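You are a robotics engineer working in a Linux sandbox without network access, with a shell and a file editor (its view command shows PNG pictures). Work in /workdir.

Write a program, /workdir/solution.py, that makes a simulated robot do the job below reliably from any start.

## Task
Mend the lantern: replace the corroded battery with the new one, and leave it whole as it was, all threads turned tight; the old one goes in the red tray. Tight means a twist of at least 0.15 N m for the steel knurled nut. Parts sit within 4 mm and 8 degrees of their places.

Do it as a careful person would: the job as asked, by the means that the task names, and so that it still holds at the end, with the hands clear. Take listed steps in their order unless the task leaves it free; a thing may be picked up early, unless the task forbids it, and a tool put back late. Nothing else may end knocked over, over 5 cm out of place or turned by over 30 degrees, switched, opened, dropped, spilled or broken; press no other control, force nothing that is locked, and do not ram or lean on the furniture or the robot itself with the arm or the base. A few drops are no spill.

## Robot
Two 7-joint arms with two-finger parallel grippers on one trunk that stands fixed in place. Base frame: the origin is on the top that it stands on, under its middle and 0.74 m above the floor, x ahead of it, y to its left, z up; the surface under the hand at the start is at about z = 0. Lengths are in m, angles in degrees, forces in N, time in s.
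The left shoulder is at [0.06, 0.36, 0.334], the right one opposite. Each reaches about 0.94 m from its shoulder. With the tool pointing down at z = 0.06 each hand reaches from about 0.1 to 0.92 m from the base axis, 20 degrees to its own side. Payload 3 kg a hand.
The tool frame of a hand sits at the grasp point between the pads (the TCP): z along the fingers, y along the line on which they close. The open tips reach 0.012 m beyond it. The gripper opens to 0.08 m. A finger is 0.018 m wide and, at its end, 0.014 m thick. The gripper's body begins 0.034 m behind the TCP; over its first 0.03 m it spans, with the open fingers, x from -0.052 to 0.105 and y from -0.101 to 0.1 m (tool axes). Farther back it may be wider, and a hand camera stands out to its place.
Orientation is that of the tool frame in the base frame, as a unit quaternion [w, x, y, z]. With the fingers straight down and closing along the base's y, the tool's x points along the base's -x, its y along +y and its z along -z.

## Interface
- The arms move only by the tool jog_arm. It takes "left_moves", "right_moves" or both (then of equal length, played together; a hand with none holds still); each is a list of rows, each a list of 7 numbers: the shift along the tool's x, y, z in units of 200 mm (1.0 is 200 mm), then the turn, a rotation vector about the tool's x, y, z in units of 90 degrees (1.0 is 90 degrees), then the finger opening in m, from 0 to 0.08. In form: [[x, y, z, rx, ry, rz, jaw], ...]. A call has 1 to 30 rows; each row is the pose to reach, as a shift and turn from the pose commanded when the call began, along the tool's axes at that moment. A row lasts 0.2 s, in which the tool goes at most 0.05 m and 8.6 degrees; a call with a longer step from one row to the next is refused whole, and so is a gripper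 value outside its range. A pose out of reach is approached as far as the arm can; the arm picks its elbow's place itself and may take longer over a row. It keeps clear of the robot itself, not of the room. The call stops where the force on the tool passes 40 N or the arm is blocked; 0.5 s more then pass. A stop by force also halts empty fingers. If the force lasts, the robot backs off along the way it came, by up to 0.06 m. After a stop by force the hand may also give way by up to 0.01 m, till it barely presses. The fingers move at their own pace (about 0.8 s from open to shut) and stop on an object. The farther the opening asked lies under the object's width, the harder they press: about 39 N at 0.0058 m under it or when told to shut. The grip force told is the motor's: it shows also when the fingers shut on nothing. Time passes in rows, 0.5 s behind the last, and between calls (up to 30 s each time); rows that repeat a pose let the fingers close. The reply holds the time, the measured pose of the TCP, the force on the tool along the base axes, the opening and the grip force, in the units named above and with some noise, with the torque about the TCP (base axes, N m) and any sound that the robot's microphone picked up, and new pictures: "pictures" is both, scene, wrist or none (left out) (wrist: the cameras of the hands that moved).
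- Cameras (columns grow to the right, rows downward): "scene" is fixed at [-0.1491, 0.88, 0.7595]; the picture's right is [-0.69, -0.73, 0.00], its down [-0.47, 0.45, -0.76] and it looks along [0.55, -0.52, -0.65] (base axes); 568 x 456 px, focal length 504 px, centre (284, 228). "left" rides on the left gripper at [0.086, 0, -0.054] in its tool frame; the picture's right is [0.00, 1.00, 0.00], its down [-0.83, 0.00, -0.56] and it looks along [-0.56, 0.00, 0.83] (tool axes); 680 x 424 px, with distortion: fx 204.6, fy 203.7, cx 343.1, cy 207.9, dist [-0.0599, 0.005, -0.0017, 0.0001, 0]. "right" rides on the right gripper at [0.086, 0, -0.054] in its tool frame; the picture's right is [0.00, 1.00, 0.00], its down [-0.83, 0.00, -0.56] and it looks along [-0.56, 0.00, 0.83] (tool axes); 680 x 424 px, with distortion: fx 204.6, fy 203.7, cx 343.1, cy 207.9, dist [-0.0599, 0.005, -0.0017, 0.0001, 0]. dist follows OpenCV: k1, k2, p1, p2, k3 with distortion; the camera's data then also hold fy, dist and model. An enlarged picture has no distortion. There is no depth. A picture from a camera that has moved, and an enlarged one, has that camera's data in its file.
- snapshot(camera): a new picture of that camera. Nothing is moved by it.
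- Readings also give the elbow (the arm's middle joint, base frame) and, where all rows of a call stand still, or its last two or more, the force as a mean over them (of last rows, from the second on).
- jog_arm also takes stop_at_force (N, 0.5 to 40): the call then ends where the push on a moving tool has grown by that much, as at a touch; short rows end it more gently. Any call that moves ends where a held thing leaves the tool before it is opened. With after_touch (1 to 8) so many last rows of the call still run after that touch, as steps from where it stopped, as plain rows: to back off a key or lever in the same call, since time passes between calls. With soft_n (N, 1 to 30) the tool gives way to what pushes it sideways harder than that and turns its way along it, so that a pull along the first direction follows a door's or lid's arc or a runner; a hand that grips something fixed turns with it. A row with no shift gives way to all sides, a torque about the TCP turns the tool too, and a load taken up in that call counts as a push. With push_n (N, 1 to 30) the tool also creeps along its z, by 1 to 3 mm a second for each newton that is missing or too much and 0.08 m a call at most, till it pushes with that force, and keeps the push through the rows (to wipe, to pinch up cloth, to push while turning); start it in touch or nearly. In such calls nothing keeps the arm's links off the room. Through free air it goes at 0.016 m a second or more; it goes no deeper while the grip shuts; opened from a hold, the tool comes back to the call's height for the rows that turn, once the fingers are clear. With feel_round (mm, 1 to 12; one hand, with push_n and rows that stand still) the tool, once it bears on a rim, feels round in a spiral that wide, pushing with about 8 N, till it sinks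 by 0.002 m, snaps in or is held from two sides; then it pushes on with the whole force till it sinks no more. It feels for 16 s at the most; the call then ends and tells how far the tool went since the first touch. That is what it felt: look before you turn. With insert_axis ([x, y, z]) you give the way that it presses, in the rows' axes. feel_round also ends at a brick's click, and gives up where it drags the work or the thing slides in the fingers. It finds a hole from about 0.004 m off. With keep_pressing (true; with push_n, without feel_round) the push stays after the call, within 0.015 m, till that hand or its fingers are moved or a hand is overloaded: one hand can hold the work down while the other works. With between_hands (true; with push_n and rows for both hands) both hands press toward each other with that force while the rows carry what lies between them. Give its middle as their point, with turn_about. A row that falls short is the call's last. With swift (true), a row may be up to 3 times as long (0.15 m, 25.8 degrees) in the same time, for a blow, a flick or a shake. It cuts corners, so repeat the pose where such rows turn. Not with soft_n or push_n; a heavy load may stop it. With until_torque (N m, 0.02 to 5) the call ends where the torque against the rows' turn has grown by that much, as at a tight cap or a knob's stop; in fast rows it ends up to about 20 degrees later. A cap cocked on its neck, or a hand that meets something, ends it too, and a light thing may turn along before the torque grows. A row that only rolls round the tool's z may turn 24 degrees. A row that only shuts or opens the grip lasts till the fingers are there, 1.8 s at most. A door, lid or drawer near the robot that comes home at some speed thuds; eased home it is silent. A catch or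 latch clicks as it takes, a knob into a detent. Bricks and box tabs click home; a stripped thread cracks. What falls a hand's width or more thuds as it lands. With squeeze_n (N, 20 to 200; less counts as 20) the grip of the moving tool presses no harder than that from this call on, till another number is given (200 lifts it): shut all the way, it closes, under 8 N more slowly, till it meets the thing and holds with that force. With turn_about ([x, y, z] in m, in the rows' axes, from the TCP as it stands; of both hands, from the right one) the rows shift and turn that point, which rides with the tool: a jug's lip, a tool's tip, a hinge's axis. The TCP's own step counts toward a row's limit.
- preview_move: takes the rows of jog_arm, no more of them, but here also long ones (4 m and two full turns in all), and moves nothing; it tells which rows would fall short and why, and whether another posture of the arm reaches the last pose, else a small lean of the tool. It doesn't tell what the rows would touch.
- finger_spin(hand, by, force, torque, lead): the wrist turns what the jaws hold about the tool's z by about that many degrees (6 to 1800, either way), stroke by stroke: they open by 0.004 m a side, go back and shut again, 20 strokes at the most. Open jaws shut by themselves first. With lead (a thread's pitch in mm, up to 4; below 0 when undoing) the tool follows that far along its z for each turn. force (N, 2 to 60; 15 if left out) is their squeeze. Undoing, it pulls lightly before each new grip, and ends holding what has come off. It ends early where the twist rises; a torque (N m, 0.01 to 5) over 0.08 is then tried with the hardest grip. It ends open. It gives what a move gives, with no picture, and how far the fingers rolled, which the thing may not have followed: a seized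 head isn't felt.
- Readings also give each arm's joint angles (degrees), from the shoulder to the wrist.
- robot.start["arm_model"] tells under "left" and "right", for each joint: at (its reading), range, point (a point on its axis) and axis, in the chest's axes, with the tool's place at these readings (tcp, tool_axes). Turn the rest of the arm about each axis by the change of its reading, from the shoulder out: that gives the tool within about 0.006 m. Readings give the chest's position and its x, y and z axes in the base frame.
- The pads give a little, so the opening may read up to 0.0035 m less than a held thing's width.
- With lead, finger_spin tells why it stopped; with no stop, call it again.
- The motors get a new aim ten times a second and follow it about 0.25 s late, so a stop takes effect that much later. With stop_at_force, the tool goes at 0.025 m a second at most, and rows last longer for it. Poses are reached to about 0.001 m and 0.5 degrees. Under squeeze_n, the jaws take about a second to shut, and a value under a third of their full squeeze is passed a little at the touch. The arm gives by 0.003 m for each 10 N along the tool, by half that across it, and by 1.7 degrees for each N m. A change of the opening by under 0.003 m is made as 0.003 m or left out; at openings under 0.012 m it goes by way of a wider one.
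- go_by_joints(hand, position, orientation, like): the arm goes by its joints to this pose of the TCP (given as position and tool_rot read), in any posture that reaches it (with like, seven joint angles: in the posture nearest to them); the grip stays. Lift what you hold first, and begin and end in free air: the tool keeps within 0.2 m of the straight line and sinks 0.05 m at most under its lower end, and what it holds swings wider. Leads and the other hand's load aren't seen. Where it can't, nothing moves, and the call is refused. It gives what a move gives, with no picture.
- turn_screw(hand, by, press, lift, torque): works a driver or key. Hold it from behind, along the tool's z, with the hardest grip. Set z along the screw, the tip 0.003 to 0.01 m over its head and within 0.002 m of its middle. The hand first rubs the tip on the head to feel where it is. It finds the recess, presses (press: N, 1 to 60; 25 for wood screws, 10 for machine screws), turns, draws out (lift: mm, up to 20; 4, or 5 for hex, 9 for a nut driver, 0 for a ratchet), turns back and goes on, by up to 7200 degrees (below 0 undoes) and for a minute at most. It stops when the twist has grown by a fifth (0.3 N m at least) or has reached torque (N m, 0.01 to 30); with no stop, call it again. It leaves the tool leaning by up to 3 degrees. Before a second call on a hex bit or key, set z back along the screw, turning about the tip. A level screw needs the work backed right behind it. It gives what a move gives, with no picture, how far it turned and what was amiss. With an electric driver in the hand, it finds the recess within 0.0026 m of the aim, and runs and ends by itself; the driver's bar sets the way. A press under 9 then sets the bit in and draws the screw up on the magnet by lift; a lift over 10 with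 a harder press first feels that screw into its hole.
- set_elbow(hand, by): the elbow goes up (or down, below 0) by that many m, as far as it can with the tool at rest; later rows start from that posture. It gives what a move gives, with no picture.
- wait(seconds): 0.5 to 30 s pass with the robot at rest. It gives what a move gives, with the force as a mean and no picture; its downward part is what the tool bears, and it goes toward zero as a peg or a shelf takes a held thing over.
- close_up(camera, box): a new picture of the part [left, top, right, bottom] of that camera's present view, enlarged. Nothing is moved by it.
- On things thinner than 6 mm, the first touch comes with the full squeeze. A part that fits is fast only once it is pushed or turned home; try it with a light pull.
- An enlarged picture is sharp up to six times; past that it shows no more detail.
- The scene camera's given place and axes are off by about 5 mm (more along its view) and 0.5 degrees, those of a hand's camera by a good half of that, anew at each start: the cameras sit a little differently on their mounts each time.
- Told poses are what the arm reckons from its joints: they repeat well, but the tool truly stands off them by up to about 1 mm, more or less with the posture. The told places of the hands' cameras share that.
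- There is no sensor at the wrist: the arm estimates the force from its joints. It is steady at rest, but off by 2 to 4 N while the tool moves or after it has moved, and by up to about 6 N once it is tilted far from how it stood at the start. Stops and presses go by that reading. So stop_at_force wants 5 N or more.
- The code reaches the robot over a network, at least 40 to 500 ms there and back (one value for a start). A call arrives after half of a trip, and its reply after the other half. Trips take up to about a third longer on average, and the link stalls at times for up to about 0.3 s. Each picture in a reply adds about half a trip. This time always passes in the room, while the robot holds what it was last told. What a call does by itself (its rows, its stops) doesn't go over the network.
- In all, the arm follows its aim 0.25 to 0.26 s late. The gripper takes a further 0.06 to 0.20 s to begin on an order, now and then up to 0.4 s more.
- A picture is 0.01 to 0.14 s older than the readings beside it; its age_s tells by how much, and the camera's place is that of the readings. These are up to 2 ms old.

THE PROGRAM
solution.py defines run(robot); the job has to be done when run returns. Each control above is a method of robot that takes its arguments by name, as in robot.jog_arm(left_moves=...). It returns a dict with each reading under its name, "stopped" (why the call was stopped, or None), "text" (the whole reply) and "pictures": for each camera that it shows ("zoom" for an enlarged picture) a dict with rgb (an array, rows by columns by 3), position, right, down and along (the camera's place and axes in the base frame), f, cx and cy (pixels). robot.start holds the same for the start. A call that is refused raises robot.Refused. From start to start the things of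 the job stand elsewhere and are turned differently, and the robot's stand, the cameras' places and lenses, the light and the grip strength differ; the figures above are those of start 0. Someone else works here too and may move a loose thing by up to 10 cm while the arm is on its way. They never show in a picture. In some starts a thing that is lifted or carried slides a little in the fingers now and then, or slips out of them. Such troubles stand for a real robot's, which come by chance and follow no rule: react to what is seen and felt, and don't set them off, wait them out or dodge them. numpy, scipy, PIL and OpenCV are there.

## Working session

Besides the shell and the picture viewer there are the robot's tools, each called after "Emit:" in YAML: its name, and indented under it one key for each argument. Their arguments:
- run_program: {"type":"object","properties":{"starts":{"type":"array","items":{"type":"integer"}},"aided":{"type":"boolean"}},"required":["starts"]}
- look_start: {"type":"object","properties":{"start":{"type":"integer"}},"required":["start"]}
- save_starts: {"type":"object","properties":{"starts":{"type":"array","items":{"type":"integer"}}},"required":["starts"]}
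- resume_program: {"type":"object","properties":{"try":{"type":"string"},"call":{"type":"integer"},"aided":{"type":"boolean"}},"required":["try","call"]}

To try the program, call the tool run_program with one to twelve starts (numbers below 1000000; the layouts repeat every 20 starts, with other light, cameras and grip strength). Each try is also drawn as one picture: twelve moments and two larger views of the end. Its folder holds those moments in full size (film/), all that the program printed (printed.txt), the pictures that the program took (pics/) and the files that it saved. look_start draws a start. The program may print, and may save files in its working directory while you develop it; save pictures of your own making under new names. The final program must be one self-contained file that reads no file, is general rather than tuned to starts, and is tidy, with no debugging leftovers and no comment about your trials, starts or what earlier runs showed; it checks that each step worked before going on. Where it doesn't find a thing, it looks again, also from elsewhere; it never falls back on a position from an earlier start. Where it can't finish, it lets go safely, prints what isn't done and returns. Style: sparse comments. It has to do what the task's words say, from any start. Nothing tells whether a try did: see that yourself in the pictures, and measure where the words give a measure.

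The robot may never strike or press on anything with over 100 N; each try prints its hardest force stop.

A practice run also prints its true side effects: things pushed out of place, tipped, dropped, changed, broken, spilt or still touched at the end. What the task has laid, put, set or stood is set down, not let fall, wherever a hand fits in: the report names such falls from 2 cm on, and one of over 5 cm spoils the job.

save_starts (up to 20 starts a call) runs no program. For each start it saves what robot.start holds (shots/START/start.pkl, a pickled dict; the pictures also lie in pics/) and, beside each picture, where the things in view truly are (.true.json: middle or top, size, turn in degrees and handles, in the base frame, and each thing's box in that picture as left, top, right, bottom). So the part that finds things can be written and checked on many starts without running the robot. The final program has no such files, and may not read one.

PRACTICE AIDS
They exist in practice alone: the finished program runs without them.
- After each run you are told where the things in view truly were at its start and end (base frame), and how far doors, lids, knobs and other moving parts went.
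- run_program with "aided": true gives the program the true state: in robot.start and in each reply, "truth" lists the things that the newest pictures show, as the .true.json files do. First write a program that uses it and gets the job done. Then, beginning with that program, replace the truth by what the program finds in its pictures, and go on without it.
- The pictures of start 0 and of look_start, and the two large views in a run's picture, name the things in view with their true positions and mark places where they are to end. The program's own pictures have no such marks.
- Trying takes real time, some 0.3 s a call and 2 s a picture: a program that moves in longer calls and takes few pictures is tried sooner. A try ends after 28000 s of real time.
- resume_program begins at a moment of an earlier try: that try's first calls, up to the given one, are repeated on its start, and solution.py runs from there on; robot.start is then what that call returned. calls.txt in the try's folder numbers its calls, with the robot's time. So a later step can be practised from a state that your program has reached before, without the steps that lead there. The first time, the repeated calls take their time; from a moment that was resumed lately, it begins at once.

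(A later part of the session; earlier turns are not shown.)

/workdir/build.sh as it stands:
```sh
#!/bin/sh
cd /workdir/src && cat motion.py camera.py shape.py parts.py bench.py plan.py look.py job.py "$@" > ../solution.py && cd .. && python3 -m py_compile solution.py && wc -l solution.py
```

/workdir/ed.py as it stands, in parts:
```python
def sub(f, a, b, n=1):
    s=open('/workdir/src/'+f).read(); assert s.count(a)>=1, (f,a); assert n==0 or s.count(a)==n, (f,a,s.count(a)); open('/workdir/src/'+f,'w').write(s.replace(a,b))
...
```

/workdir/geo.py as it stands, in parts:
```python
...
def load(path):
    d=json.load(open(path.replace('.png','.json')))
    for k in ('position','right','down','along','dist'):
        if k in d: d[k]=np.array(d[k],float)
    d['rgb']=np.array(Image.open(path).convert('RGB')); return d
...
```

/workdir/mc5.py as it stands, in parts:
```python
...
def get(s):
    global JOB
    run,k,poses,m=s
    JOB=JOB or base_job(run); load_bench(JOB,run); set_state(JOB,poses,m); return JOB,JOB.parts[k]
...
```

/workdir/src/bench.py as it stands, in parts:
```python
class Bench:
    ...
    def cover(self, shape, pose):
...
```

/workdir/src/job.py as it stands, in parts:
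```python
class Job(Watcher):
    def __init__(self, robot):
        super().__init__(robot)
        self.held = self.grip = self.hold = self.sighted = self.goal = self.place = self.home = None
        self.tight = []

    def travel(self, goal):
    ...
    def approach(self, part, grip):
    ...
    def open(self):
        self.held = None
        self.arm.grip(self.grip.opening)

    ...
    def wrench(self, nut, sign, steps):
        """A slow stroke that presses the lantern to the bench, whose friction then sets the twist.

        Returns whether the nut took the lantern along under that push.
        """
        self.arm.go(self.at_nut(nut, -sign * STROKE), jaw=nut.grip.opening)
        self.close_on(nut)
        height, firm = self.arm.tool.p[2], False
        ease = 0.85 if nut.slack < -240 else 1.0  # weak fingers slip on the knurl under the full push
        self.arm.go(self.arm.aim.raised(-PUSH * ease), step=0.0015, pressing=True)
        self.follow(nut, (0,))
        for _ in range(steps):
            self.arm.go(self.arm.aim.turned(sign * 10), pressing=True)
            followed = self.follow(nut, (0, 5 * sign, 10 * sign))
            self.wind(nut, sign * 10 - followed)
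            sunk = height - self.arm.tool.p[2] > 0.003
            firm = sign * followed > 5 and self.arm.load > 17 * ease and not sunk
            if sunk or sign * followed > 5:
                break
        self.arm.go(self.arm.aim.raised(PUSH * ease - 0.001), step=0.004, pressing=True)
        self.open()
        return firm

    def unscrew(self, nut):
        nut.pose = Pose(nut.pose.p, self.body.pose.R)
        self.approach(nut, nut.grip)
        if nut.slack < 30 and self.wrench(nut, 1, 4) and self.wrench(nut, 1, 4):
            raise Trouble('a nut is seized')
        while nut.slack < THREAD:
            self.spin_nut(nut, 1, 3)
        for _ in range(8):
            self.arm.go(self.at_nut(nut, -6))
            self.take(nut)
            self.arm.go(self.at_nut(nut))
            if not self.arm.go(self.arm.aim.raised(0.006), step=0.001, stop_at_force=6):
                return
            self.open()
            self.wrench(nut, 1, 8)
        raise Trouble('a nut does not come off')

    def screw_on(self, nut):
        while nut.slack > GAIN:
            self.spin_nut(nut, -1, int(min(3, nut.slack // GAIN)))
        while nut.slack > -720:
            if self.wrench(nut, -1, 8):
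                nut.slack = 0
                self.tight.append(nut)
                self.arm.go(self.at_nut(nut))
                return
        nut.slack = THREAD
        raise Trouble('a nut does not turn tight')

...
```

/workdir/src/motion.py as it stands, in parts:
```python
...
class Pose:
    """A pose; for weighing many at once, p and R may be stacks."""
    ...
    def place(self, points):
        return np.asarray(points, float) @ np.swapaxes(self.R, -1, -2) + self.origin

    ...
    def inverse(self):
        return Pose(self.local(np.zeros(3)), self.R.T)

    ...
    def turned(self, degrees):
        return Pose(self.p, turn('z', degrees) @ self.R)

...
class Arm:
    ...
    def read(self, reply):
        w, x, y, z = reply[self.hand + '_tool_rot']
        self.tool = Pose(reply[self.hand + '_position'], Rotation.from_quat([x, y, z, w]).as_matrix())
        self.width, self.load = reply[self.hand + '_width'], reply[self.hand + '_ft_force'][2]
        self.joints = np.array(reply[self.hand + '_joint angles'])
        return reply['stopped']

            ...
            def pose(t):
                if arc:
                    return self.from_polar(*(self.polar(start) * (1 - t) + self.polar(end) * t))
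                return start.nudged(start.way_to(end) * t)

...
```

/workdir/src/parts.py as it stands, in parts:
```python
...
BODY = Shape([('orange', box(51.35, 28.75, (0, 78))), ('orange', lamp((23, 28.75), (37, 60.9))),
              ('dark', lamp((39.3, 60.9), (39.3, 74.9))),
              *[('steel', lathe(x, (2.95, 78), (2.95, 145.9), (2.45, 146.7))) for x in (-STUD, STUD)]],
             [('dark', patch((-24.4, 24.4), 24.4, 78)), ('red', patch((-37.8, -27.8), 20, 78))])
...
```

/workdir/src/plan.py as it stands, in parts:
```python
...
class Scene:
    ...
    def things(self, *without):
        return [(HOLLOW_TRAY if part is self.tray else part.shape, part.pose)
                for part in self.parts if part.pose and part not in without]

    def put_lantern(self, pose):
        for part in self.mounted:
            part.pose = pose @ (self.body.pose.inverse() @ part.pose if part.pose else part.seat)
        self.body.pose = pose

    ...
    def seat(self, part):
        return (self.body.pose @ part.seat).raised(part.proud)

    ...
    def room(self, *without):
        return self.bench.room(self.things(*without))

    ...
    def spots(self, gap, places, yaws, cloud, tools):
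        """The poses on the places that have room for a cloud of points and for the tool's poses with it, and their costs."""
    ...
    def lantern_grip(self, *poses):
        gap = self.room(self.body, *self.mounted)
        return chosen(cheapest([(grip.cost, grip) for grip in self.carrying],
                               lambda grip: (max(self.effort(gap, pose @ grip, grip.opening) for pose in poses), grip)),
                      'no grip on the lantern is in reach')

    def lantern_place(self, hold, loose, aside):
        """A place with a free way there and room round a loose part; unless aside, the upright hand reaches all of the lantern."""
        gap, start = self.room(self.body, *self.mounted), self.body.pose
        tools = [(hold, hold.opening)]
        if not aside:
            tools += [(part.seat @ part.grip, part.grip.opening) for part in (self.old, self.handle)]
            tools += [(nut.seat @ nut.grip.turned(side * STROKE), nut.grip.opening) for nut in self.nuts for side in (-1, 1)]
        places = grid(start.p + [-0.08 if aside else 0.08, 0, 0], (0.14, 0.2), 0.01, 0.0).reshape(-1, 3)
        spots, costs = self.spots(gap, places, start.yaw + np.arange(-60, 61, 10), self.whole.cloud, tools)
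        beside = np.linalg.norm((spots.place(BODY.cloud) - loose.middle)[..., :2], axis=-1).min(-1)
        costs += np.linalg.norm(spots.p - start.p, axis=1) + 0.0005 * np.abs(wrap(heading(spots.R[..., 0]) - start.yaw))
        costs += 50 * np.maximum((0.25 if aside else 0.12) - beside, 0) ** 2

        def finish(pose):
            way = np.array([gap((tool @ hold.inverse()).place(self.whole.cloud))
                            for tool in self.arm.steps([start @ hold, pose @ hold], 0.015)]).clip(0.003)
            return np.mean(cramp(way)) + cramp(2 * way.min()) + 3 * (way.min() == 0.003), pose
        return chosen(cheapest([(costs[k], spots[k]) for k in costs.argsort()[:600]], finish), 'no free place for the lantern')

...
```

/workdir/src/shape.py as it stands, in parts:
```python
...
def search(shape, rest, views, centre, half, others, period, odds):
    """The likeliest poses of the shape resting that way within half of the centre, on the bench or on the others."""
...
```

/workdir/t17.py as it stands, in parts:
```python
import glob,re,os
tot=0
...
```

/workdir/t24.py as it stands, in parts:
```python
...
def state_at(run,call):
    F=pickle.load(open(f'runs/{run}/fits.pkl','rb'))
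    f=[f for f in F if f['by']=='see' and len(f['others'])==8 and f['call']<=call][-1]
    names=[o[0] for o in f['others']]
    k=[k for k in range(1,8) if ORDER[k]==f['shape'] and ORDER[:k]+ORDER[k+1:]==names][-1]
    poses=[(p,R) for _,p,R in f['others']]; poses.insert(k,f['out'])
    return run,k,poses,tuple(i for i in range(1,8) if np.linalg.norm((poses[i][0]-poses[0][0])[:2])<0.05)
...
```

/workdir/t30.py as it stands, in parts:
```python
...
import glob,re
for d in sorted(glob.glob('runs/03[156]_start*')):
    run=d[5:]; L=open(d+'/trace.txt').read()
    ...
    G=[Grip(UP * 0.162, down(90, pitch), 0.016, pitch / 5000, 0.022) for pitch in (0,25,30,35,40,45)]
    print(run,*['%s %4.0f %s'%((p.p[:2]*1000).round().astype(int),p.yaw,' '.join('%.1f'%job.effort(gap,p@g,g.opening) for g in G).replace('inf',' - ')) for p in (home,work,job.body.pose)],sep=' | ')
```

```bash
cd /workdir && cat > t37.py <<'EOF'
import glob,re,sys,numpy as np
for d in sys.argv[1:]:
    L=open('runs/'+d+'/trace.txt').read().split('\n')
    on=False;nuts=[];lan=0;tool=None;out=''
    for l in L:
        if l.startswith('SCREW_ON'): on=True;out+='\n'+d
        elif l.startswith('WRENCH'):
            if on: out+='\n   '
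        elif re.match(r'[A-Z!]',l): on=False
        elif l.startswith('  #') and ' f [' in l:
            f=eval('['+re.search(r' f \[([^]]*)\]',l)[1]+']'); tool=eval(re.search(r'(\[[^]]*\]) yaw',l)[1]); tz=float(re.search(r' tz (\S+)',l)[1])
        elif 'T steel' in l:
            for t in re.findall(r'\([^)]*\)',l):
                t=eval(t)
                if tool and np.hypot(t[0]-tool[0],t[1]-tool[1])<0.01: nut=t[3]
        elif 'T orange' in l: lan=eval(re.findall(r'\([^)]*\)',l)[0])[3]
        elif 'fit_lantern' in l and on and f[2]>12:
            out+=' %3.0f(%.0f,%.0fN)'%((nut-lan)%360,-float(re.search(r'moved \[[^]]*\] (\S+)',l)[1]),f[2])
    print(out)
EOF
python3 t37.py 041_start198 041_start204 041_start218 037_start204 037_start201; cat src/x10.py src/x11.py | head -60
```

```text
041_start198
    208(-0,27N) 198(-0,24N) 188(0,23N) 178(-0,25N) 168(0,25N) 158(0,23N) 149(-0,24N) 144(5,28N)
041_start198
    281(0,28N) 271(-0,28N) 261(0,29N) 251(-0,27N) 241(-0,27N) 231(0,27N) 221(0,26N) 213(0,25N) 210(-0,25N)
    210(1,27N) 203(3,29N) 197(2,27N) 194(5,26N) 193(0,27N) 194(-0,27N) 193(0,28N) 192(0,28N) 192(-0,28N)
    191(1,30N) 191(1,28N) 191(3,28N) 191(3,28N) 190(0,27N) 190(0,28N) 189(0,30N) 189(-0,27N) 189(0,26N)
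    189(1,28N) 188(3,28N) 189(0,29N) 188(2,27N) 187(0,29N) 186(0,28N) 187(0,26N) 186(0,27N) 186(-0,26N)
    186(1,28N) 185(2,29N) 186(0,28N) 185(2,28N) 185(0,27N) 185(0,26N) 184(0,26N) 184(0,26N) 183(-0,27N)
    183(1,29N) 183(3,22N) 183(0,22N) 183(-0,21N) 182(8,22N)

041_start204
    228(0,24N) 218(-0,23N) 208(-0,23N) 198(-0,24N) 189(0,22N) 179(-0,23N) 169(0,21N) 161(0,22N) 153(-0,21N)
    152(-0,24N) 145(2,22N) 142(5,20N)
041_start204
    267(0,24N) 257(0,21N) 247(-0,21N) 237(0,21N) 227(0,20N) 218(0,19N) 208(0,18N) 200(1,20N) 197(6,17N)

041_start218
    296(0,25N) 285(-0,25N) 275(0,26N) 265(-0,27N) 255(-0,27N) 245(0,27N) 235(0,26N) 225(0,28N) 216(-0,27N)
    216(-0,26N) 211(0,25N) 210(-0,27N) 208(0,24N) 206(8,25N)
041_start218
    275(0,26N) 265(0,24N) 255(-0,23N) 245(0,24N) 234(0,24N) 226(1,25N) 216(0,25N) 207(1,25N) 205(2,23N)
    205(2,25N) 204(4,24N) 201(4,25N) 197(5,21N)

037_start204
     84(1,23N)  74(0,24N)  64(-1,22N)  54(-0,24N)  44(-0,23N)  34(-0,25N)  25(0,24N)  15(0,22N)   6(0,22N)
      5(2,24N)   0(3,22N) 354(0,23N) 352(2,20N) 352(0,22N) 351(5,20N)
037_start204
    276(-0,28N) 267(0,27N) 256(-0,26N) 246(-0,24N) 237(0,25N) 227(0,24N) 218(0,24N) 216(0,24N) 216(0,24N)
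    215(0,25N) 215(0,26N) 215(0,25N) 210(2,26N) 207(5,26N) 203(5,22N) 203(0,27N) 203(0,26N) 203(0,26N)
    202(1,26N) 201(1,25N) 202(-0,26N) 201(1,26N) 201(3,26N) 200(6,24N)

037_start201
    147(0,29N) 138(-0,30N) 128(0,26N) 117(-0,26N) 107(-0,26N)  97(0,25N)  86(-0,22N)  76(-0,24N)  66(-0,23N)
     68(0,27N)  58(-0,30N)  48(0,26N)  43(2,28N)  41(-0,25N)  39(2,27N)  37(5,24N)  34(7,23N)
037_start201
    280(-0,27N) 270(0,29N) 260(-0,26N) 251(-0,27N) 241(0,26N) 232(0,26N) 222(1,24N) 213(-0,24N) 212(0,25N)
    212(3,28N) 205(3,29N) 199(2,28N) 198(-0,27N) 197(0,26N) 198(0,26N) 196(8,25N)


def run(robot):
    robot.start.setdefault('arm_model', {'left': {'point': [[0.06, 0.36, 0]]}}); arm = Arm(robot, 'left')
    def truth(tag):
        T = robot.snapshot(camera='left')['truth']
        L = [t for t in T if t['name'] == 'orange lantern'][0]
        N = min([t for t in T if 'knurled' in t['name']], key=lambda t: abs(t['centre'][1] - 0.37))
        print(tag, 'lantern', L['yaw'], 'nut', N['centre'], N['yaw'], N['tilt'], 'z %.4f' % arm.tool.p[2], 'f', arm.load)
    base = Pose([0.4062, 0.3704, 0.153], down(-95))
    def pull(force=6):
        arm.go(base, jaw=0.029); arm.grip(0.0)
        hit = arm.go(base.raised(0.006), step=0.001, stop_at_force=force); truth('pull %s' % hit)
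        if hit: arm.grip(0.029)
        return not hit
    def stroke(a, b, dz=0.0):
        arm.go(base.turned(a), jaw=0.029); arm.grip(0.0); arm.go(base.turned(a).raised(dz), pressing=True); arm.go(base.turned(b).raised(dz), pressing=True); truth('stroke %d dz %s' % (b - a, dz)); arm.go(base.turned(b), pressing=True); arm.grip(0.029)
    truth('start')
    EXPERIMENT


def run(robot):
    robot.start.setdefault('arm_model', {'left': {'point': [[0.06, 0.36, 0]]}}); arm = Arm(robot, 'left')
    def truth(tag):
        T = robot.snapshot(camera='left')['truth']
        L = [t for t in T if t['name'] == 'orange lantern'][0]
        N = min([t for t in T if 'knurled' in t['name']], key=lambda t: abs(t['centre'][1] - 0.37))
        print(tag, 'lantern', L['yaw'], 'nut', N['centre'], N['yaw'], N['tilt'], 'z %.4f' % arm.tool.p[2], 'f', arm.load)
    base = Pose([0.4062, 0.3704, 0.153], down(-95))
    def pull(force=6):
        arm.go(base, jaw=0.029); arm.grip(0.0)
        hit = arm.go(base.raised(0.006), step=0.001, stop_at_force=force); truth('pull %s' % hit)
        if hit: arm.grip(0.029)
        return not hit
    def stroke(a, b, dz=0.0):
        arm.go(base.turned(a), jaw=0.029); arm.grip(0.0); arm.go(base.turned(a).raised(dz), pressing=True); arm.go(base.turned(b).raised(dz), pressing=True); truth('stroke %d dz %s' % (b - a, dz)); arm.go(base.turned(b), pressing=True); arm.grip(0.029)
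    truth('start')
    for k in range(4):
        stroke(0, 10 * (-1) ** k, -0.009); pull() or pull() or pull() or pull()
        arm.go(base.raised(0.01 + 0.004 * k)); arm.grip(0.029); truth("dropped"); pull() or pull() or pull() or pull(); arm.go(base, step=0.002); arm.grip(0.029)
```

```bash
cd /workdir && cat mc5.py | head -60; cat src/look.py; sed -n 90,184p src/parts.py
```

```text
from lost import *
import sys, dev
from multiprocessing import Pool
def base_job(run):
    k=int(run.split('start')[1]); job=Job(FakeRobot(k)); load_bench(job,run); return job
def load_bench(job,run):
    st=FakeRobot(int(run.split('start')[1])).start; job.arm=Arm(type('R',(),{'start':st})(),'left')
    b=Bench.__new__(Bench); b.cells=grid(job.arm.shoulder[:2] + [0.3, 0.0], (0.36, 0.55), b.CELL, 0.0); b.height=pickle.load(open(f'runs/{run}/height.pkl','rb')); job.bench=b
ORDER=['BODY','BATTERY','BRIDGE','HOOD','HANDLE','NUT','NUT','BATTERY','HOLLOW_TRAY']
def states(run):
    F=pickle.load(open(f'runs/{run}/fits.pkl','rb')); out={}
    for f in F:
        if f['by'] not in('see','sight') or len(f['others'])!=8 or f['out'][0][2]>0.003 or f['shape'] in('TRAY',): continue
        names=[o[0] for o in f['others']]
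        ks=[k for k in range(1,8) if ORDER[k]==f['shape'] and ORDER[:k]+ORDER[k+1:]==names]
        if not ks or ks[-1]==1: continue
        k=ks[-1]; poses=[(p,R) for _,p,R in f['others']]; poses.insert(k,f['out'])
        m=tuple(i for i in range(1,8) if np.linalg.norm((poses[i][0]-poses[0][0])[:2])<0.05)
        out[k,m,f['by']=='sight' and 7 not in m and k==7]=(k,poses,m)
    return list(out.values())
def set_state(job,poses,m):
    for p,q in zip(job.parts,poses): p.pose=Pose(*q)
    job.mounted=[job.parts[i] for i in m]; job.tight=[]
def sample(runs,n,seed=0):
    rng=np.random.default_rng(seed); S=[]; job=base_job(runs[0])
    for run in runs:
        load_bench(job,run)
        for k,poses,m in states(run):
            set_state(job,poses,m); part=job.parts[k]; h=np.max([job.bench.height,*[job.bench.cover(*t) for t in job.things(part)]],0)
            a,b=[(q.p-job.arm.shoulder)[:2] for q in (job.body.pose,part.pose)]; got=0
            while got<n:
                t=np.clip(rng.uniform(-0.1,1.25),0,1); r=np.hypot(*a)*(1-t)+np.hypot(*b)*t; an=heading(a)*(1-t)+heading(b)*t
                xy=job.arm.shoulder[:2]+turn('z',an)[:2,0]*r+rng.normal(0,0.04,2)
                rest=part.rests[0 if rng.random()<(0.1 if k==7 else 0.35) else rng.integers(1,len(part.rests))]
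                pose=standing(*xy,0,rng.uniform(0,360))@rest; c=job.bench.cover(part.shape,pose)>0
                if np.all(h[c]<0.0045) and h[c].min()>0: pose=pose.raised(0.004)
                elif np.any(h[c]>0): continue
                P=list(poses); P[k]=(pose.p,pose.R); S.append((run,k,P,m)); got+=1
    return S
JOB=None
def get(s):
    global JOB
    run,k,poses,m=s
    JOB=JOB or base_job(run); load_bench(JOB,run); set_state(JOB,poses,m); return JOB,JOB.parts[k]
def chain(s):
    job,part=get(s); log=[]
    for n in range(8):
        t=time.process_time()
        try: g,place=job.next_grip(part)
        except Trouble: return ('park%d' if job.in_reach(part) else 'reach%d')%n,log
        t=time.process_time()-t
        if g is part.grip: return 'ok%d'%n,log
        if place:
            rel,rest=place; log.append(('re',rel.apart(rest)[1],np.degrees(lean_of((rel@g).R)),rest.p,t,float(job.effort(job.room(part),part.pose@g,g.opening)))); part.pose=rest
        else:
            tool=part.pose@g; y=tool.R[:,1]
            sk=min((0,15,-15,30,-30),key=lambda k:-max(np.abs((turn('z',k)@part.pose.R).T@y))if part not in job.nuts or abs((part.pose.R.T@y)[2])>0.7 else abs((turn('z',k)@part.pose.R)[:,2]@y))
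            c=Pose(tool.p); log.append(('sk',sk,0,tool.p,t,float(job.effort(job.room(part),tool,g.opening)))); part.pose=c.turned(sk)@c.inverse()@part.pose
    return 'loop',log
def table(S,R):


class Watcher(Scene):
    """Keeps the scene up to date with the left hand's camera."""
    HIGH = 0.33

    def __init__(self, robot):
        super().__init__(Arm(robot, 'left'))
        self.robot, self.lens = robot, Lens()
        self.wide = View(robot.start['pictures']['left'], self.lens)
        self.eye = self.arm.tool.inverse() @ self.wide.told
        self.foot = self.arm.shoulder * [1, 1, 0]
        self.area = self.foot + [0.2, 0.05, 0]

    def picture(self, *things):
        """The hand camera's view, enlarged on the things if any are given."""
        hand = [(hand_shape(self.arm.width), self.arm.tool)]
        if not things:
            return View(self.robot.snapshot(camera='left')['pictures']['left'], self.lens, hand)
        self.wide.told, size = self.arm.tool @ self.eye, self.wide.size
        uv = np.clip(self.wide.project(np.vstack([pose.place(shape.corners) for shape, pose in things])), 0, size)
        half = size * np.clip(np.max((np.ptp(uv, axis=0) + 40) / size), 0.2, 0.95) / 2
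        middle = np.clip((uv.min(0) + uv.max(0)) / 2, half, size - half)
        box = np.concatenate([middle - half, middle + half]).round().astype(int).tolist()
        return View(self.robot.close_up(camera='left', box=box)['pictures']['zoom'], self.lens, hand)

    def clear_right_arm(self):
        Arm(self.robot, 'right').go(Pose([0.36, -0.42, 0.42], down(0)), arc=True)

    def rise(self):
        self.arm.go(self.arm.aim.at_least(self.HIGH))

    def look_from(self, tool, *things):
        self.arm.unwind(140)
        self.arm.go(self.arm.aim.at_least(self.HIGH), tool, arc=True)
        return self.picture(*things)

    def survey(self):
        stands = ((0.28, 0.22, 30, 25), (0.3, -0.06, -15, 25), (0.3, -0.3, 50, 0), (0.48, 0.04, -175, 0), (0.3, 0.33, -100, 0))
        views = [self.look_from(Pose(self.foot + [x, y, self.HIGH], down(yaw, pitch))) for x, y, yaw, pitch in stands]
        ground = grid(self.area + [0.04, 0, 0], (0.15, 0.3), 0.005, 0.0)
        self.lens.cast = np.nanmedian([lookup(chroma(v.smooth), v.project(ground), np.nan) for v in views], (0, 1, 2)) - BENCH
        for part in (self.body, self.new, self.tray):
            found = self.candidates(part, views[:2], self.area, (0.2, 0.33), part.rests[:1])
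            if found and found[0][1] > 0.4:
                self.put(part, found[0][2])
            else:
                self.find(part)
            if part is self.body:
                self.put_lantern(fit(self.whole, part.pose, views, reach=0.006, calibrate=True)[0])
        self.bench = Bench(views, self.arm.shoulder, self.robot.start['chest position'], self.things())

    def looks_of(self, part):
        """The part's shape with all that is mounted on it, and the other things."""
        along = [self.body, *self.mounted] if part is self.body else [part]
        return joined(*along) if along[1:] else part.shape, self.things(*along)

    def unclaimed(self, part, places):
        """Whether the places are clear of the part's twin: the other nut or the other battery."""
        twins = np.reshape([other.middle for other in self.parts if other.shape is part.shape and other is not part], (-1, 3))
        return np.all(np.linalg.norm((places[..., None, :] - twins)[..., :2], axis=-1) > max(0.017, part.shape.radius / 2), -1)

    def judged(self, part, guesses, views, doubt=FLAT):
        shape, others = self.looks_of(part)
        found = sorted((judge(shape, guess, views, others, doubt) for guess in guesses), key=itemgetter(0), reverse=True)
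        return [(score, share, pose) for score, share, pose in found if self.unclaimed(part, pose.place(shape.middle))]

    def candidates(self, part, views, centre, half, rests, ledges=()):
        def odds(ledge, places):
            return self.unclaimed(part, places) * (self.bench.odds(places, ledge, views) if self.bench else 1)

        shape, others = self.looks_of(part)
        ledges = (0, *ledges) if self.bench and part.grip else (0,)
        guesses = [(score - 0.1 * k, guess) for rest, ledge in product(rests, ledges) for k, (score, guess)
                   in enumerate(search(shape, rest.raised(ledge), views, centre, half, others, part.period, partial(odds, ledge)))]
        return self.judged(part, [guess for _, guess in sorted(guesses, key=itemgetter(0))[-12:]], views)

    def look_round(self, centre, half, height):
        """Views from three sides on a patch of the bench."""
        views, thing = [], (Shape([('casing', box(half * 1000, half * 1000, (0, height * 1000)))]), Pose(centre * [1, 1, 0]))
        for yaw in np.clip(heading(centre - self.foot), -60, 100) + np.array([-170, -50, 70]):
            away = centre - self.foot - turn('z', yaw)[:, 0] * 0.07
            way = turn('z', np.clip(heading(away), -60, 100))[:, 0]
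            distance = np.clip(np.hypot(*away[:2]), 0.3, 0.48 / max(way[0], 0.8))
            views.append(self.look_from(Pose(self.foot + way * distance + UP * self.HIGH, down(yaw)), thing))
        return views

    def examine(self, part, guess):
        """Whether close views show the part near the guess, at rest, on clutter or leaning; if so, note how it lies."""
        shape, nothing = self.looks_of(part)[0], [(0, 0, guess)]
        place = guess.place(shape.middle)
        views = self.look_round(place, 0.9 * shape.radius, place[2] + shape.radius)
        found = self.candidates(part, views, place, (0.025, 0.025), part.rests, np.linspace(0.01, 0.03, 9))
        score, share, pose = (found or nothing)[0]
        if share < 0.55 and part.grip:
            askew = (self.judged(part, search_askew(shape, views, place), views, FREE) or nothing)[0]
            if askew[0] > max(0.3, 1.3 * score):
                score, share, pose = askew
        if share < 0.45 or score < 0.2:
            return False
        if part is self.old and np.mean([view.depth_of_colour(pose.place(shape.cloud)) for view in views]) > 0.45:
            return False
        if self.bench:
            self.bench.level_under(shape, pose)
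        self.put(part, pose)
        return True

    def check(self, part):
        if not self.examine(part, part.pose):
            self.lose(part)

    def find(self, part):
        """Look for a part from above, ever farther round its last place."""
        centre = part.middle if part.pose else self.area
        for half in (0.13, 0.2, 0.35):
            views, tried = self.look_round(centre, half, 0.1), []
            for _, _, guess in self.candidates(part, views, centre, (half, half), part.rests, [0.018]):
                place = guess.place(part.shape.middle)
                if len(tried) < 3 and all(np.linalg.norm(place - other) > 0.03 for other in tried):
                    tried.append(place)
                    if self.examine(part, guess):
                        return
        raise Trouble(f'the {part.name} is nowhere to be seen')

    def watch(self):
        """Notice if the bare bench shows where a thing should stand."""
        view = self.picture()
        for part in (self.new, self.tray, self.hood):
            if part not in self.mounted and part.stands:
                points = part.shape.from_above(part.pose)[0]
                shown = view.inside(view.project(points)) & view.unhidden(points, self.things(part))
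                if shown.mean() > 0.5 and lookup(view.bare, view.project(points[shown])).mean() > 0.5:
                    self.lose(part)

    def fit_lantern(self, view, *guesses):
        shell = [part for part in (self.hood, self.handle) if part in self.mounted]
        shape = joined(self.body, *shell) if shell else BODY
        others = self.things(self.body, *shell)
        guesses = guesses or (self.body.pose, aligned(shape, self.body.pose, [view], others))
        pose, share = best_fit(shape, guesses, view, others=others)
        if share < 0.35:
            self.lose(self.body)
        self.put_lantern(pose)

    def see(self, part):
        """Measure the part's place anew, from near by."""
        on_lantern = part is self.body or part in self.mounted
        view = self.picture((part.shape, part.pose), *[(BODY, self.body.pose)] * on_lantern)
        if on_lantern:
            self.fit_lantern(view)
        if part is not self.body:
            others = self.things(part)
            pose, share = best_fit(part.shape, (part.pose, aligned(part.shape, part.pose, [view], others)), view, others=others)
            if share < 0.4:
                self.lose(part)
            self.put(part, pose)
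        if part is self.new and part.pose.R[2, 2] > 0.9:
            part.pose = max((part.pose @ standing(0, 0, 0, yaw) for yaw in range(0, 360, 90)),
                            key=lambda pose: likeness(BATTERY.from_above(pose), [view])[0])

    def see_on_studs(self, part):
        """Whether a part that fell is on the lantern, at its seat or stuck above it."""
        seat = self.seat(part)
        view = self.picture((part.shape, seat), (BODY, self.body.pose))
        guesses = [seat.raised(height) for height in np.arange(0, min(STUD_TOP - seat.p[2], 0.075) + 0.004, 0.006)]
        pose, share = best_fit(part.shape, guesses, view, STUCK, self.things(part))
        if share > 0.45:
            part.pose = pose
        return share > 0.45
    def __init__(self, p, R, width, cost=0.0, play=0.012):
        super().__init__(p, R)
        self.fields = [self.p, R, *np.broadcast_arrays(width, cost, play, self.p[..., 0])[:3]]
        self.width, self.cost, play = self.fields[2:]
        self.opening = self.width + play

    def __getitem__(self, index):
        return Grip(*[field[index] for field in self.fields])

    def skewed(self, shape, pose, skew):
        """Turned about the upright and opened wider: as the fingers shut, they turn the part after them."""
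        tool = pose.inverse() @ (pose @ self).turned(skew)
        return Grip(tool.p, tool.R, np.maximum(between_fingers(shape, tool)[1], self.width), play=0.008)


def foremost(costs, grips, count):
    """The indices of the cheapest grips, one for each direction."""
    order = np.argsort(costs)[:np.sum(costs < np.inf)]
    return order[np.sort(np.unique(grips.R[order].round(3) + 0, axis=0, return_index=True)[1])[:count]]


def pinches(shape, axis, width, middle, span):
    """Grips from all round that close along the axis: on the middle, and moved by up to span (mm)."""
    y = np.eye(3)['xyz'.index(axis)]
    ways = [turn(axis, angle) @ np.roll(y, 1) for angle in range(0, 360, 10)]
    offsets = list(product(*[np.unique(np.linspace(-half, half, 5 if half > 29 else 3)) for half in span]))
    on = every(np.add(middle, offsets) / 1000, [np.column_stack([np.cross(side, z), side, z]) for z in ways for side in (y, -y)])
    for back in (-0.008, 0.0, 0.004, 0.008):
        cost = np.linalg.norm(on.p - shape.middle, axis=1) + 1500 * (back + 0.008) ** 2
        grips = Grip(on.backed(back).p, on.R, width / 1000, cost)
        deep, wide = between_fingers(shape, grips)
        yield grips[(deep < 0.027) & (wide < grips.width + 0.004)]


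class Part:
    """seat: its pose on the lantern; grip: the plain one, which mounts it; rests: the ways it lies, upright first."""

    def __init__(self, name, shape, period=360, seat=(0.0, 0.0), grip=None, rests=(), pinch=()):
        self.name, self.shape, self.period, self.grip, self.pinch = name, shape, period, grip, pinch
        self.seat = standing(seat[0], 0, seat[1])
        self.rests = [shape.lying(turn('zy', angles)) for angles in ((0, 0), *rests)]
        self.pose, self.slack = None, 0.0

    @property
    def middle(self):
        return self.pose.place(self.shape.middle)

    @property
    def stands(self):
        return self.pose.R[2, 2] > 0.999 and self.pose.p[2] < 0.006

    @property
    def proud(self):
        """How far above its seat a nut stands, slack degrees from tight."""
        return np.clip(self.slack, 0, THREAD) / 360 * LEAD

    @cached_property
    def grips(self):
        stacks = [self.grip[None], *[grips for way in self.pinch for grips in pinches(self.shape, *way)]]
        return Grip(*map(np.concatenate, zip(*[grips.fields for grips in stacks])))

    def alike(self, pose):
        return [pose @ standing(0, 0, 0, yaw) for yaw in range(0, 360, self.period)]

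    def releases(self, rest, grip):
        """The ways to set it down at rest, as cost and pose: level, or tipped no farther than it will fall back."""
        R = rest.R @ grip.R
        axis, poses = np.cross(UP, R[..., 2]) / (np.sin(lean_of(R))[..., None] + 1e-6), []
        for tip in np.radians(np.arange(0, 51, 10)):
            tipped = spin(axis * tip) @ rest.R
            pivot = self.shape.corners[np.argmin(tipped[..., 2, :] @ self.shape.corners.T, -1)]
            poses.append(Pose(rest.place(pivot) * [1, 1, 0], tipped) @ Pose(-pivot))
        rising = np.cumprod(np.diff([(pose @ Pose(self.shape.middle)).p[..., 2] for pose in poses], axis=0) > 0, 0)
        rising[0], on_finger = 1, 1.5 * R[..., 2, 1] ** 2
        return [(np.where(rising[k], strain(pose @ grip, grip.opening) + on_finger + 0.3 * k, np.inf), pose)
                for k, pose in enumerate(poses[:-1])]

    def taking(self, pose):
        return strain(pose @ self.grips, self.grips.opening) + self.grips.cost

    @cached_property
    def to_go(self):
        """For each grip, the cost of setting down and taking anew till the plain grip is reached."""
        take = np.array([self.taking(rest) for rest in self.rests])
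        leave = np.min([[cost for cost, _ in self.releases(rest, self.grips)] for rest in self.rests], 1)
        to_go = np.array([0] + [np.inf] * (take.shape[1] - 1))
        for _ in range(4):
            to_go[1:] = np.min(leave + REGRASP + np.min(take + to_go, 1)[:, None], 0)[1:]
        return to_go

    @cached_property
    def takings(self):
        """For each rest, cost and grip of the best ways to take it up."""
        costs = [self.taking(rest) + self.to_go for rest in self.rests]
        return [[(cost[k], self.grips[k]) for k in foremost(cost, self.grips, 40)] for cost in costs]
```

```bash
cd /workdir && cp -r src src_v8 && python3 - <<'EOF'
from ed import *
sub('plan.py',"""        costs += 50 * np.maximum((0.25 if aside else 0.12) - beside, 0) ** 2
""","""        costs += 50 * np.maximum((0.25 if aside else 0.12) - beside, 0) ** 2
        for drag in () if aside else (-15, -30, -45):  # tightening the nuts turns the lantern that way
            costs += DRAGW * np.maximum(0.01 - gap(spots.turned(drag).place(BODY.cloud)), 0)
""")
EOF
./build.sh && cat lost.py | head -30 && cat > t38.py <<'EOF'
from t24 import *
import glob,re,solution,lost
seen={}
for d in sorted(glob.glob('runs/03[156]_start*')+glob.glob('runs/028_start*')):
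    if os.path.exists(d+'/height.pkl'): seen[int(d.split('start')[1])%20]=d
for lay,d in sorted(seen.items()):
    run=d[5:]
    F=pickle.load(open(d+'/fits.pkl','rb'))
    first=[f for f in F if f['by']=='see' and len(f['others'])==8][0]
    job,part=get(state_at(run,first['call']))
    lid=[f for f in F if f['shape']=='LIDDED']; home,work=Pose(*lid[0]['out']),Pose(*lid[1]['out'])
    job.put_lantern(home)
    gap=job.room(job.body,*job.mounted)
    out=[]
    for w in (0,3,8):
        Job.lantern_place.__globals__['DRAGW']=w
        p=job.lantern_place(job.lantern_grip(home),job.new,False)
        def sw(a):
            q=p
            for n in job.nuts[::-1]: q=q@n.seat.turned(-a/2)@n.seat.inverse()
            return q
        out.append('%s %4.0f %s'%((p.p[:2]*1000).round().astype(int),p.yaw,' '.join('%3.0f'%(1000*gap(sw(a).place(job.whole.cloud))) for a in (-15,0,15,30,45))))
    print(run,lay,(home.p[:2]*1000).round().astype(int),'%.0f'%home.yaw,*out,sep=' | ')
EOF
python3 - <<'EOF'
import re
s=open('/workdir/t38.py').read().replace('import glob,re,solution,lost','import glob,re,os');open('/workdir/t38.py','w').write(s)
EOF
python3 t38.py
```

```text
1644 solution.py
from dev import *
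def finds(run): return pickle.load(open(f'runs/{run}/finds.pkl','rb'))
def setup(run,f):
    job=Job(FakeRobot(int(run.split('start')[1]))); job.lens.mount=f['mount'].copy(); job.lens.cast=f['cast']
    for p,q in zip(job.parts,f['poses']): p.pose=Pose(*q) if q else None
    job.mounted=[job.parts[i] for i in f['mounted']]
    V=[View(loadpic(pic_path('runs/'+run,c)),job.lens,[(hand_shape(h[0]),Pose(h[1],h[2]))]) for c,h in zip(f['views'],f['hands'])]
    return job,job.parts[f['part']],V
if __name__=='__main__':
    for s in (101,105,107,112,113,116,117):
        run=f'022_start{s}'; L=open(f'runs/{run}/trace.txt').read().split('\n')
        for i,l in enumerate(L):
            if l.startswith('FAILED') and 'nowhere' in l:
                j=max(k for k in range(i) if L[k].startswith('DROP')); name=L[j].split()[-1]
                call=next(int(x.split()[0][1:]) for x in L[j:] if x.startswith('  #'))
                print(s,L[j],call,[x.strip() for x in L[j:i] if x.startswith('      T') and name in x][:4])
                print('    ',[x.strip()[:200] for x in L[j:i] if 'cands' in x][:2])
036_start200 | 0 | [309 405] | -96 | [369 425]  -76  28  37  48  38  28 | [369 425]  -76  28  37  48  38  28 | [369 425]  -76  28  37  48  38  28
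031_start161 | 1 | [254 403] | -83 | [354 503]  -83  48  46  33  19  15 | [354 503]  -83  48  46  33  19  15 | [354 503]  -83  48  46  33  19  15
031_start162 | 2 | [264 404] | -49 | [374 424]  -69  50  55  50  48  51 | [374 424]  -69  50  55  50  48  51 | [374 424]  -69  50  55  50  48  51
031_start163 | 3 | [291 385] | -82 | [371 435]  -82  42  41  33  40  32 | [371 435]  -82  42  41  33  40  32 | [371 435]  -82  42  41  33  40  32
031_start164 | 4 | [312 416] | -98 | [412 416]  -98  35  34  18  15  19 | [412 416]  -98  35  34  18  15  19 | [412 416]  -98  35  34  18  15  19
031_start165 | 5 | [262 355] | -105 | [372 405]  -85  40  37  33  37  47 | [372 405]  -85  40  37  33  37  47 | [372 405]  -85  40  37  33  37  47
031_start166 | 6 | [294 431] | -78 | [364 451]  -78  59  46  37  40  43 | [364 451]  -78  59  46  37  40  43 | [364 451]  -78  59  46  37  40  43
031_start167 | 7 | [288 403] | -105 | [378 413]  -95  46  42  38  39  23 | [378 413]  -95  46  42  38  39  23 | [378 413]  -95  46  42  38  39  23
031_start168 | 8 | [319 426] | -79 | [369 426]  -79  61  60  58  56  64 | [369 426]  -79  61  60  58  56  64 | [369 426]  -79  61  60  58  56  64
031_start169 | 9 | [287 371] | -107 | [387 411] -107  42  37  39  48  57 | [387 411] -107  42  37  39  48  57 | [387 411] -107  42  37  39  48  57
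031_start170 | 10 | [282 399] | -69 | [382 409]  -89  39  37  18  18  22 | [382 409]  -89  39  37  18  18  22 | [382 409]  -89  39  37  18  18  22
036_start211 | 11 | [309 372] | -81 | [369 422]  -81  55  55  53  51  39 | [369 422]  -81  55  55  53  51  39 | [369 422]  -81  55  55  53  51  39
036_start192 | 12 | [322 418] | -79 | [372 428]  -79  29  37  29  15   8 | [372 428]  -79  29  37  29  15   8 | [372 428]  -79  29  37  29  15   8
036_start193 | 13 | [309 422] | -92 | [369 422]  -82  55  55  53  51  62 | [369 422]  -82  55  55  53  51  62 | [369 422]  -82  55  55  53  51  62
036_start194 | 14 | [296 410] | -89 | [376 410]  -89  45  42  38  41  51 | [376 410]  -89  45  42  38  41  51 | [376 410]  -89  45  42  38  41  51
036_start195 | 15 | [250 396] | -63 | [380 406]  -73  34  39  37  29  12 | [380 406]  -73  34  39  37  29  12 | [380 406]  -73  34  39  37  29  12
036_start196 | 16 | [298 360] | -109 | [378 410]  -89  45  42  33  29  29 | [378 410]  -89  45  42  33  29  29 | [378 410]  -89  45  42  33  29  29
036_start197 | 17 | [264 412] | -98 | [364 442]  -78  62  72  73  63  59 | [364 442]  -78  62  72  73  63  59 | [364 442]  -78  62  72  73  63  59
036_start198 | 18 | [268 363] | -71 | [428 383]  -91   8  12  -2   4   8 | [428 383]  -91   8  12  -2   4   8 | [428 383]  -91   8  12  -2   4   8
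036_start199 | 19 | [257 382] | -84 | [377 402]  -84  34  33  30  18   4 | [377 402]  -84  34  33  30  18   4 | [377 402]  -74  30  35  32  28   8
```

```bash
cd /workdir && cat > t39.py <<'EOF'
from t24 import *
import glob,re,os
I=[]
for d in ('runs/036_start198','runs/041_start198','runs/041_start218'):
    run=d[5:]
    F=pickle.load(open(d+'/fits.pkl','rb'))
    first=[f for f in F if f['by']=='see' and len(f['others'])==8][0]
    job,part=get(state_at(run,first['call']))
    lid=[f for f in F if f['shape']=='LIDDED']; home,work=Pose(*lid[0]['out']),Pose(*lid[1]['out'])
    job.put_lantern(home)
    h=np.max([job.bench.height,*[job.bench.cover(*t) for t in job.things()]],0)
    img=cv2.applyColorMap((np.sqrt(h/0.28)*255).astype(np.uint8),cv2.COLORMAP_JET); img[h==0]=255
    img=cv2.resize(img,None,fx=5,fy=5,interpolation=0)
    gap=job.room(job.body,*job.mounted)
    for w,c in ((0,(0,0,0)),(30,(0,160,0))):
        Job.lantern_place.__globals__['DRAGW']=w
        p=job.lantern_place(job.lantern_grip(home),job.new,False); print(run,w,p.p,p.yaw,[int(1000*gap(p.turned(a).place(BODY.cloud))) for a in (0,-15,-30,-45)])
        m=cv2.resize((job.bench.cover(BODY,p)>0).astype(np.uint8),None,fx=5,fy=5,interpolation=0)
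        cv2.drawContours(img,cv2.findContours(m,cv2.RETR_EXTERNAL,cv2.CHAIN_APPROX_NONE)[0],-1,c,1)
    I.append(img[100:650,300:900][::-1,::-1])
cv2.imwrite('v/l18.png',np.hstack(I))
EOF
python3 t39.py
```

```text
036_start198 0 [0.4277 0.3832 0.    ] -90.98674746968702 [12, -2, 4, 7]
036_start198 30 [0.4277 0.3832 0.    ] -80.98674746968702 [12, 7, -2, 7]
041_start198 0 [0.4088 0.3831 0.    ] -81.0006330713246 [12, 12, -2, -2]
041_start198 30 [0.4288 0.3831 0.    ] -81.0006330713246 [12, 12, 2, 7]
041_start218 0 [0.4281 0.3823 0.    ] -91.03213638091695 [12, -2, 2, 4]
041_start218 30 [0.4281 0.3823 0.    ] -91.03213638091695 [12, -2, 2, 4]
```

View /workdir/v/l18.png

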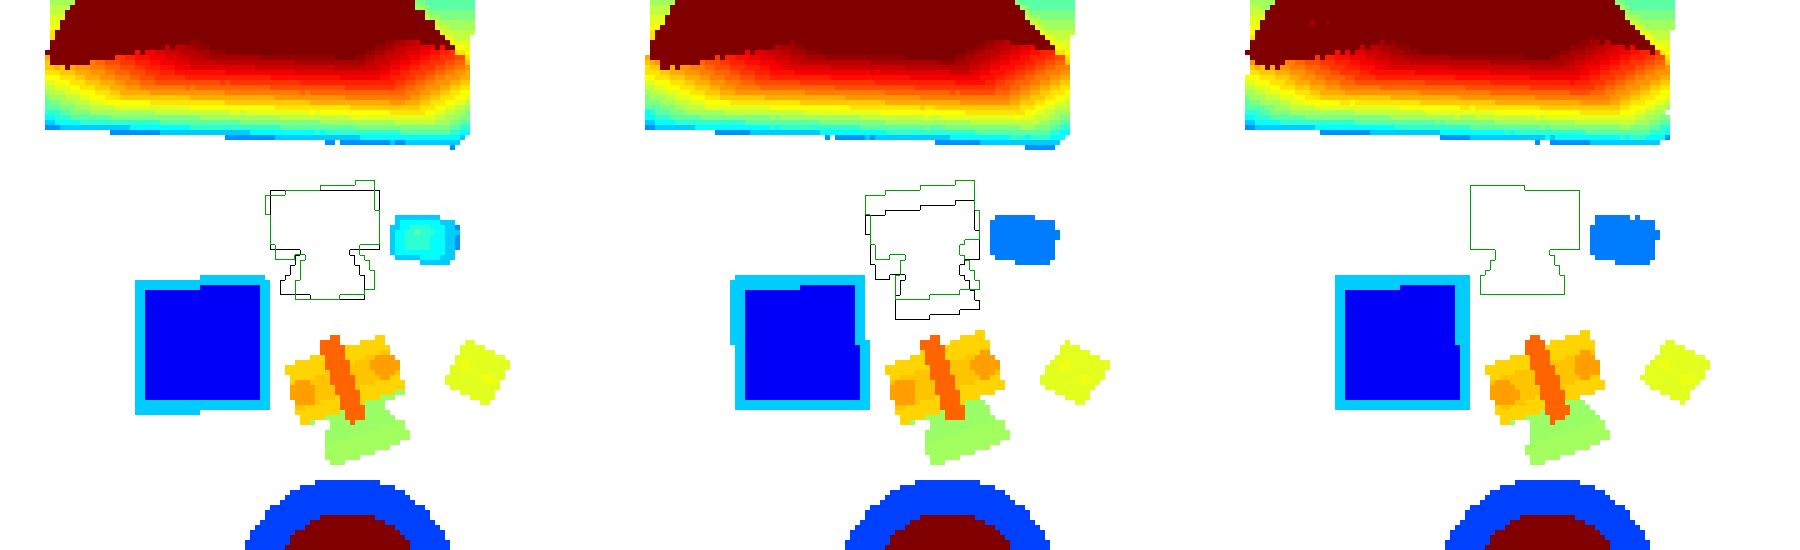

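```bash
cd /workdir && python3 - <<'EOF'
from ed import *
sub('plan.py',"DRAGW","30")
sub('job.py',"""        self.tight = []
""","""        self.tight, self.dragged = [], 0.0
""")
sub('job.py',"""            firm = sign * followed > 5 and self.arm.load > 17 * ease and not sunk
            if sunk or sign * followed > 5:
                break
""","""            if self.arm.load > 17 * ease and not sunk:
                self.dragged += sign * followed
                firm = sign * followed > 5 or self.dragged > 14
            if firm or sunk or sign * followed > 5:
                break
""")
sub('job.py',"""        Returns whether the nut took the lantern along under that push.
""","""        Returns whether the nut took the lantern along under that push, at once or bit by bit.
""")
sub('job.py',"""        nut.pose = Pose(nut.pose.p, self.body.pose.R)
        self.approach(nut, nut.grip)""","""        nut.pose, self.dragged = Pose(nut.pose.p, self.body.pose.R), 0.0
        self.approach(nut, nut.grip)""")
sub('job.py',"""    def screw_on(self, nut):
""","""    def screw_on(self, nut):
        self.dragged = 0.0
""")
EOF
./build.sh && sed -i 's/for w in (0,3,8)/for w in (30,)/' t38.py && python3 t38.py; grep -n "def wrench" -A26 src/job.py
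```

```text
1647 solution.py
036_start200 | 0 | [309 405] | -96 | [369 425]  -76  28  37  48  38  28
031_start161 | 1 | [254 403] | -83 | [354 503]  -83  48  46  33  19  15
031_start162 | 2 | [264 404] | -49 | [374 424]  -69  50  55  50  48  51
031_start163 | 3 | [291 385] | -82 | [371 435]  -82  42  41  33  40  32
031_start164 | 4 | [312 416] | -98 | [412 416]  -98  35  34  18  15  19
031_start165 | 5 | [262 355] | -105 | [372 405]  -85  40  37  33  37  47
031_start166 | 6 | [294 431] | -78 | [364 451]  -78  59  46  37  40  43
031_start167 | 7 | [288 403] | -105 | [378 413]  -95  46  42  38  39  23
031_start168 | 8 | [319 426] | -79 | [369 426]  -79  61  60  58  56  64
031_start169 | 9 | [287 371] | -107 | [387 411] -107  42  37  39  48  57
031_start170 | 10 | [282 399] | -69 | [382 409]  -89  39  37  18  18  22
036_start211 | 11 | [309 372] | -81 | [369 422]  -81  55  55  53  51  39
036_start192 | 12 | [322 418] | -79 | [372 428]  -79  29  37  29  15   8
036_start193 | 13 | [309 422] | -92 | [369 422]  -82  55  55  53  51  62
036_start194 | 14 | [296 410] | -89 | [376 410]  -89  45  42  38  41  51
036_start195 | 15 | [250 396] | -63 | [380 406]  -73  34  39  37  29  12
036_start196 | 16 | [298 360] | -109 | [378 410]  -89  45  42  33  29  29
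036_start197 | 17 | [264 412] | -98 | [364 442]  -78  62  72  73  63  59
036_start198 | 18 | [268 363] | -71 | [428 383]  -81   8  12   8  -2   4
036_start199 | 19 | [257 382] | -84 | [377 402]  -74  30  35  32  28   8
161:    def wrench(self, nut, sign, steps):
162-        """A slow stroke that presses the lantern to the bench, whose friction then sets the twist.
163-
164-        Returns whether the nut took the lantern along under that push, at once or bit by bit.
165-        """
166-        self.arm.go(self.at_nut(nut, -sign * STROKE), jaw=nut.grip.opening)
167-        self.close_on(nut)
168-        height, firm = self.arm.tool.p[2], False
169-        ease = 0.85 if nut.slack < -240 else 1.0  # weak fingers slip on the knurl under the full push
170-        self.arm.go(self.arm.aim.raised(-PUSH * ease), step=0.0015, pressing=True)
171-        self.follow(nut, (0,))
172-        for _ in range(steps):
173-            self.arm.go(self.arm.aim.turned(sign * 10), pressing=True)
174-            followed = self.follow(nut, (0, 5 * sign, 10 * sign))
175-            self.wind(nut, sign * 10 - followed)
176-            sunk = height - self.arm.tool.p[2] > 0.003
177-            if self.arm.load > 17 * ease and not sunk:
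178-                self.dragged += sign * followed
179-                firm = sign * followed > 5 or self.dragged > 14
180-            if firm or sunk or sign * followed > 5:
181-                break
182-        self.arm.go(self.arm.aim.raised(PUSH * ease - 0.001), step=0.004, pressing=True)
183-        self.open()
184-        return firm
185-
186-    def unscrew(self, nut):
187-        nut.pose, self.dragged = Pose(nut.pose.p, self.body.pose.R), 0.0
```

```bash
cd /workdir && ./build.sh trace.py
```

```text
1751 solution.py
```

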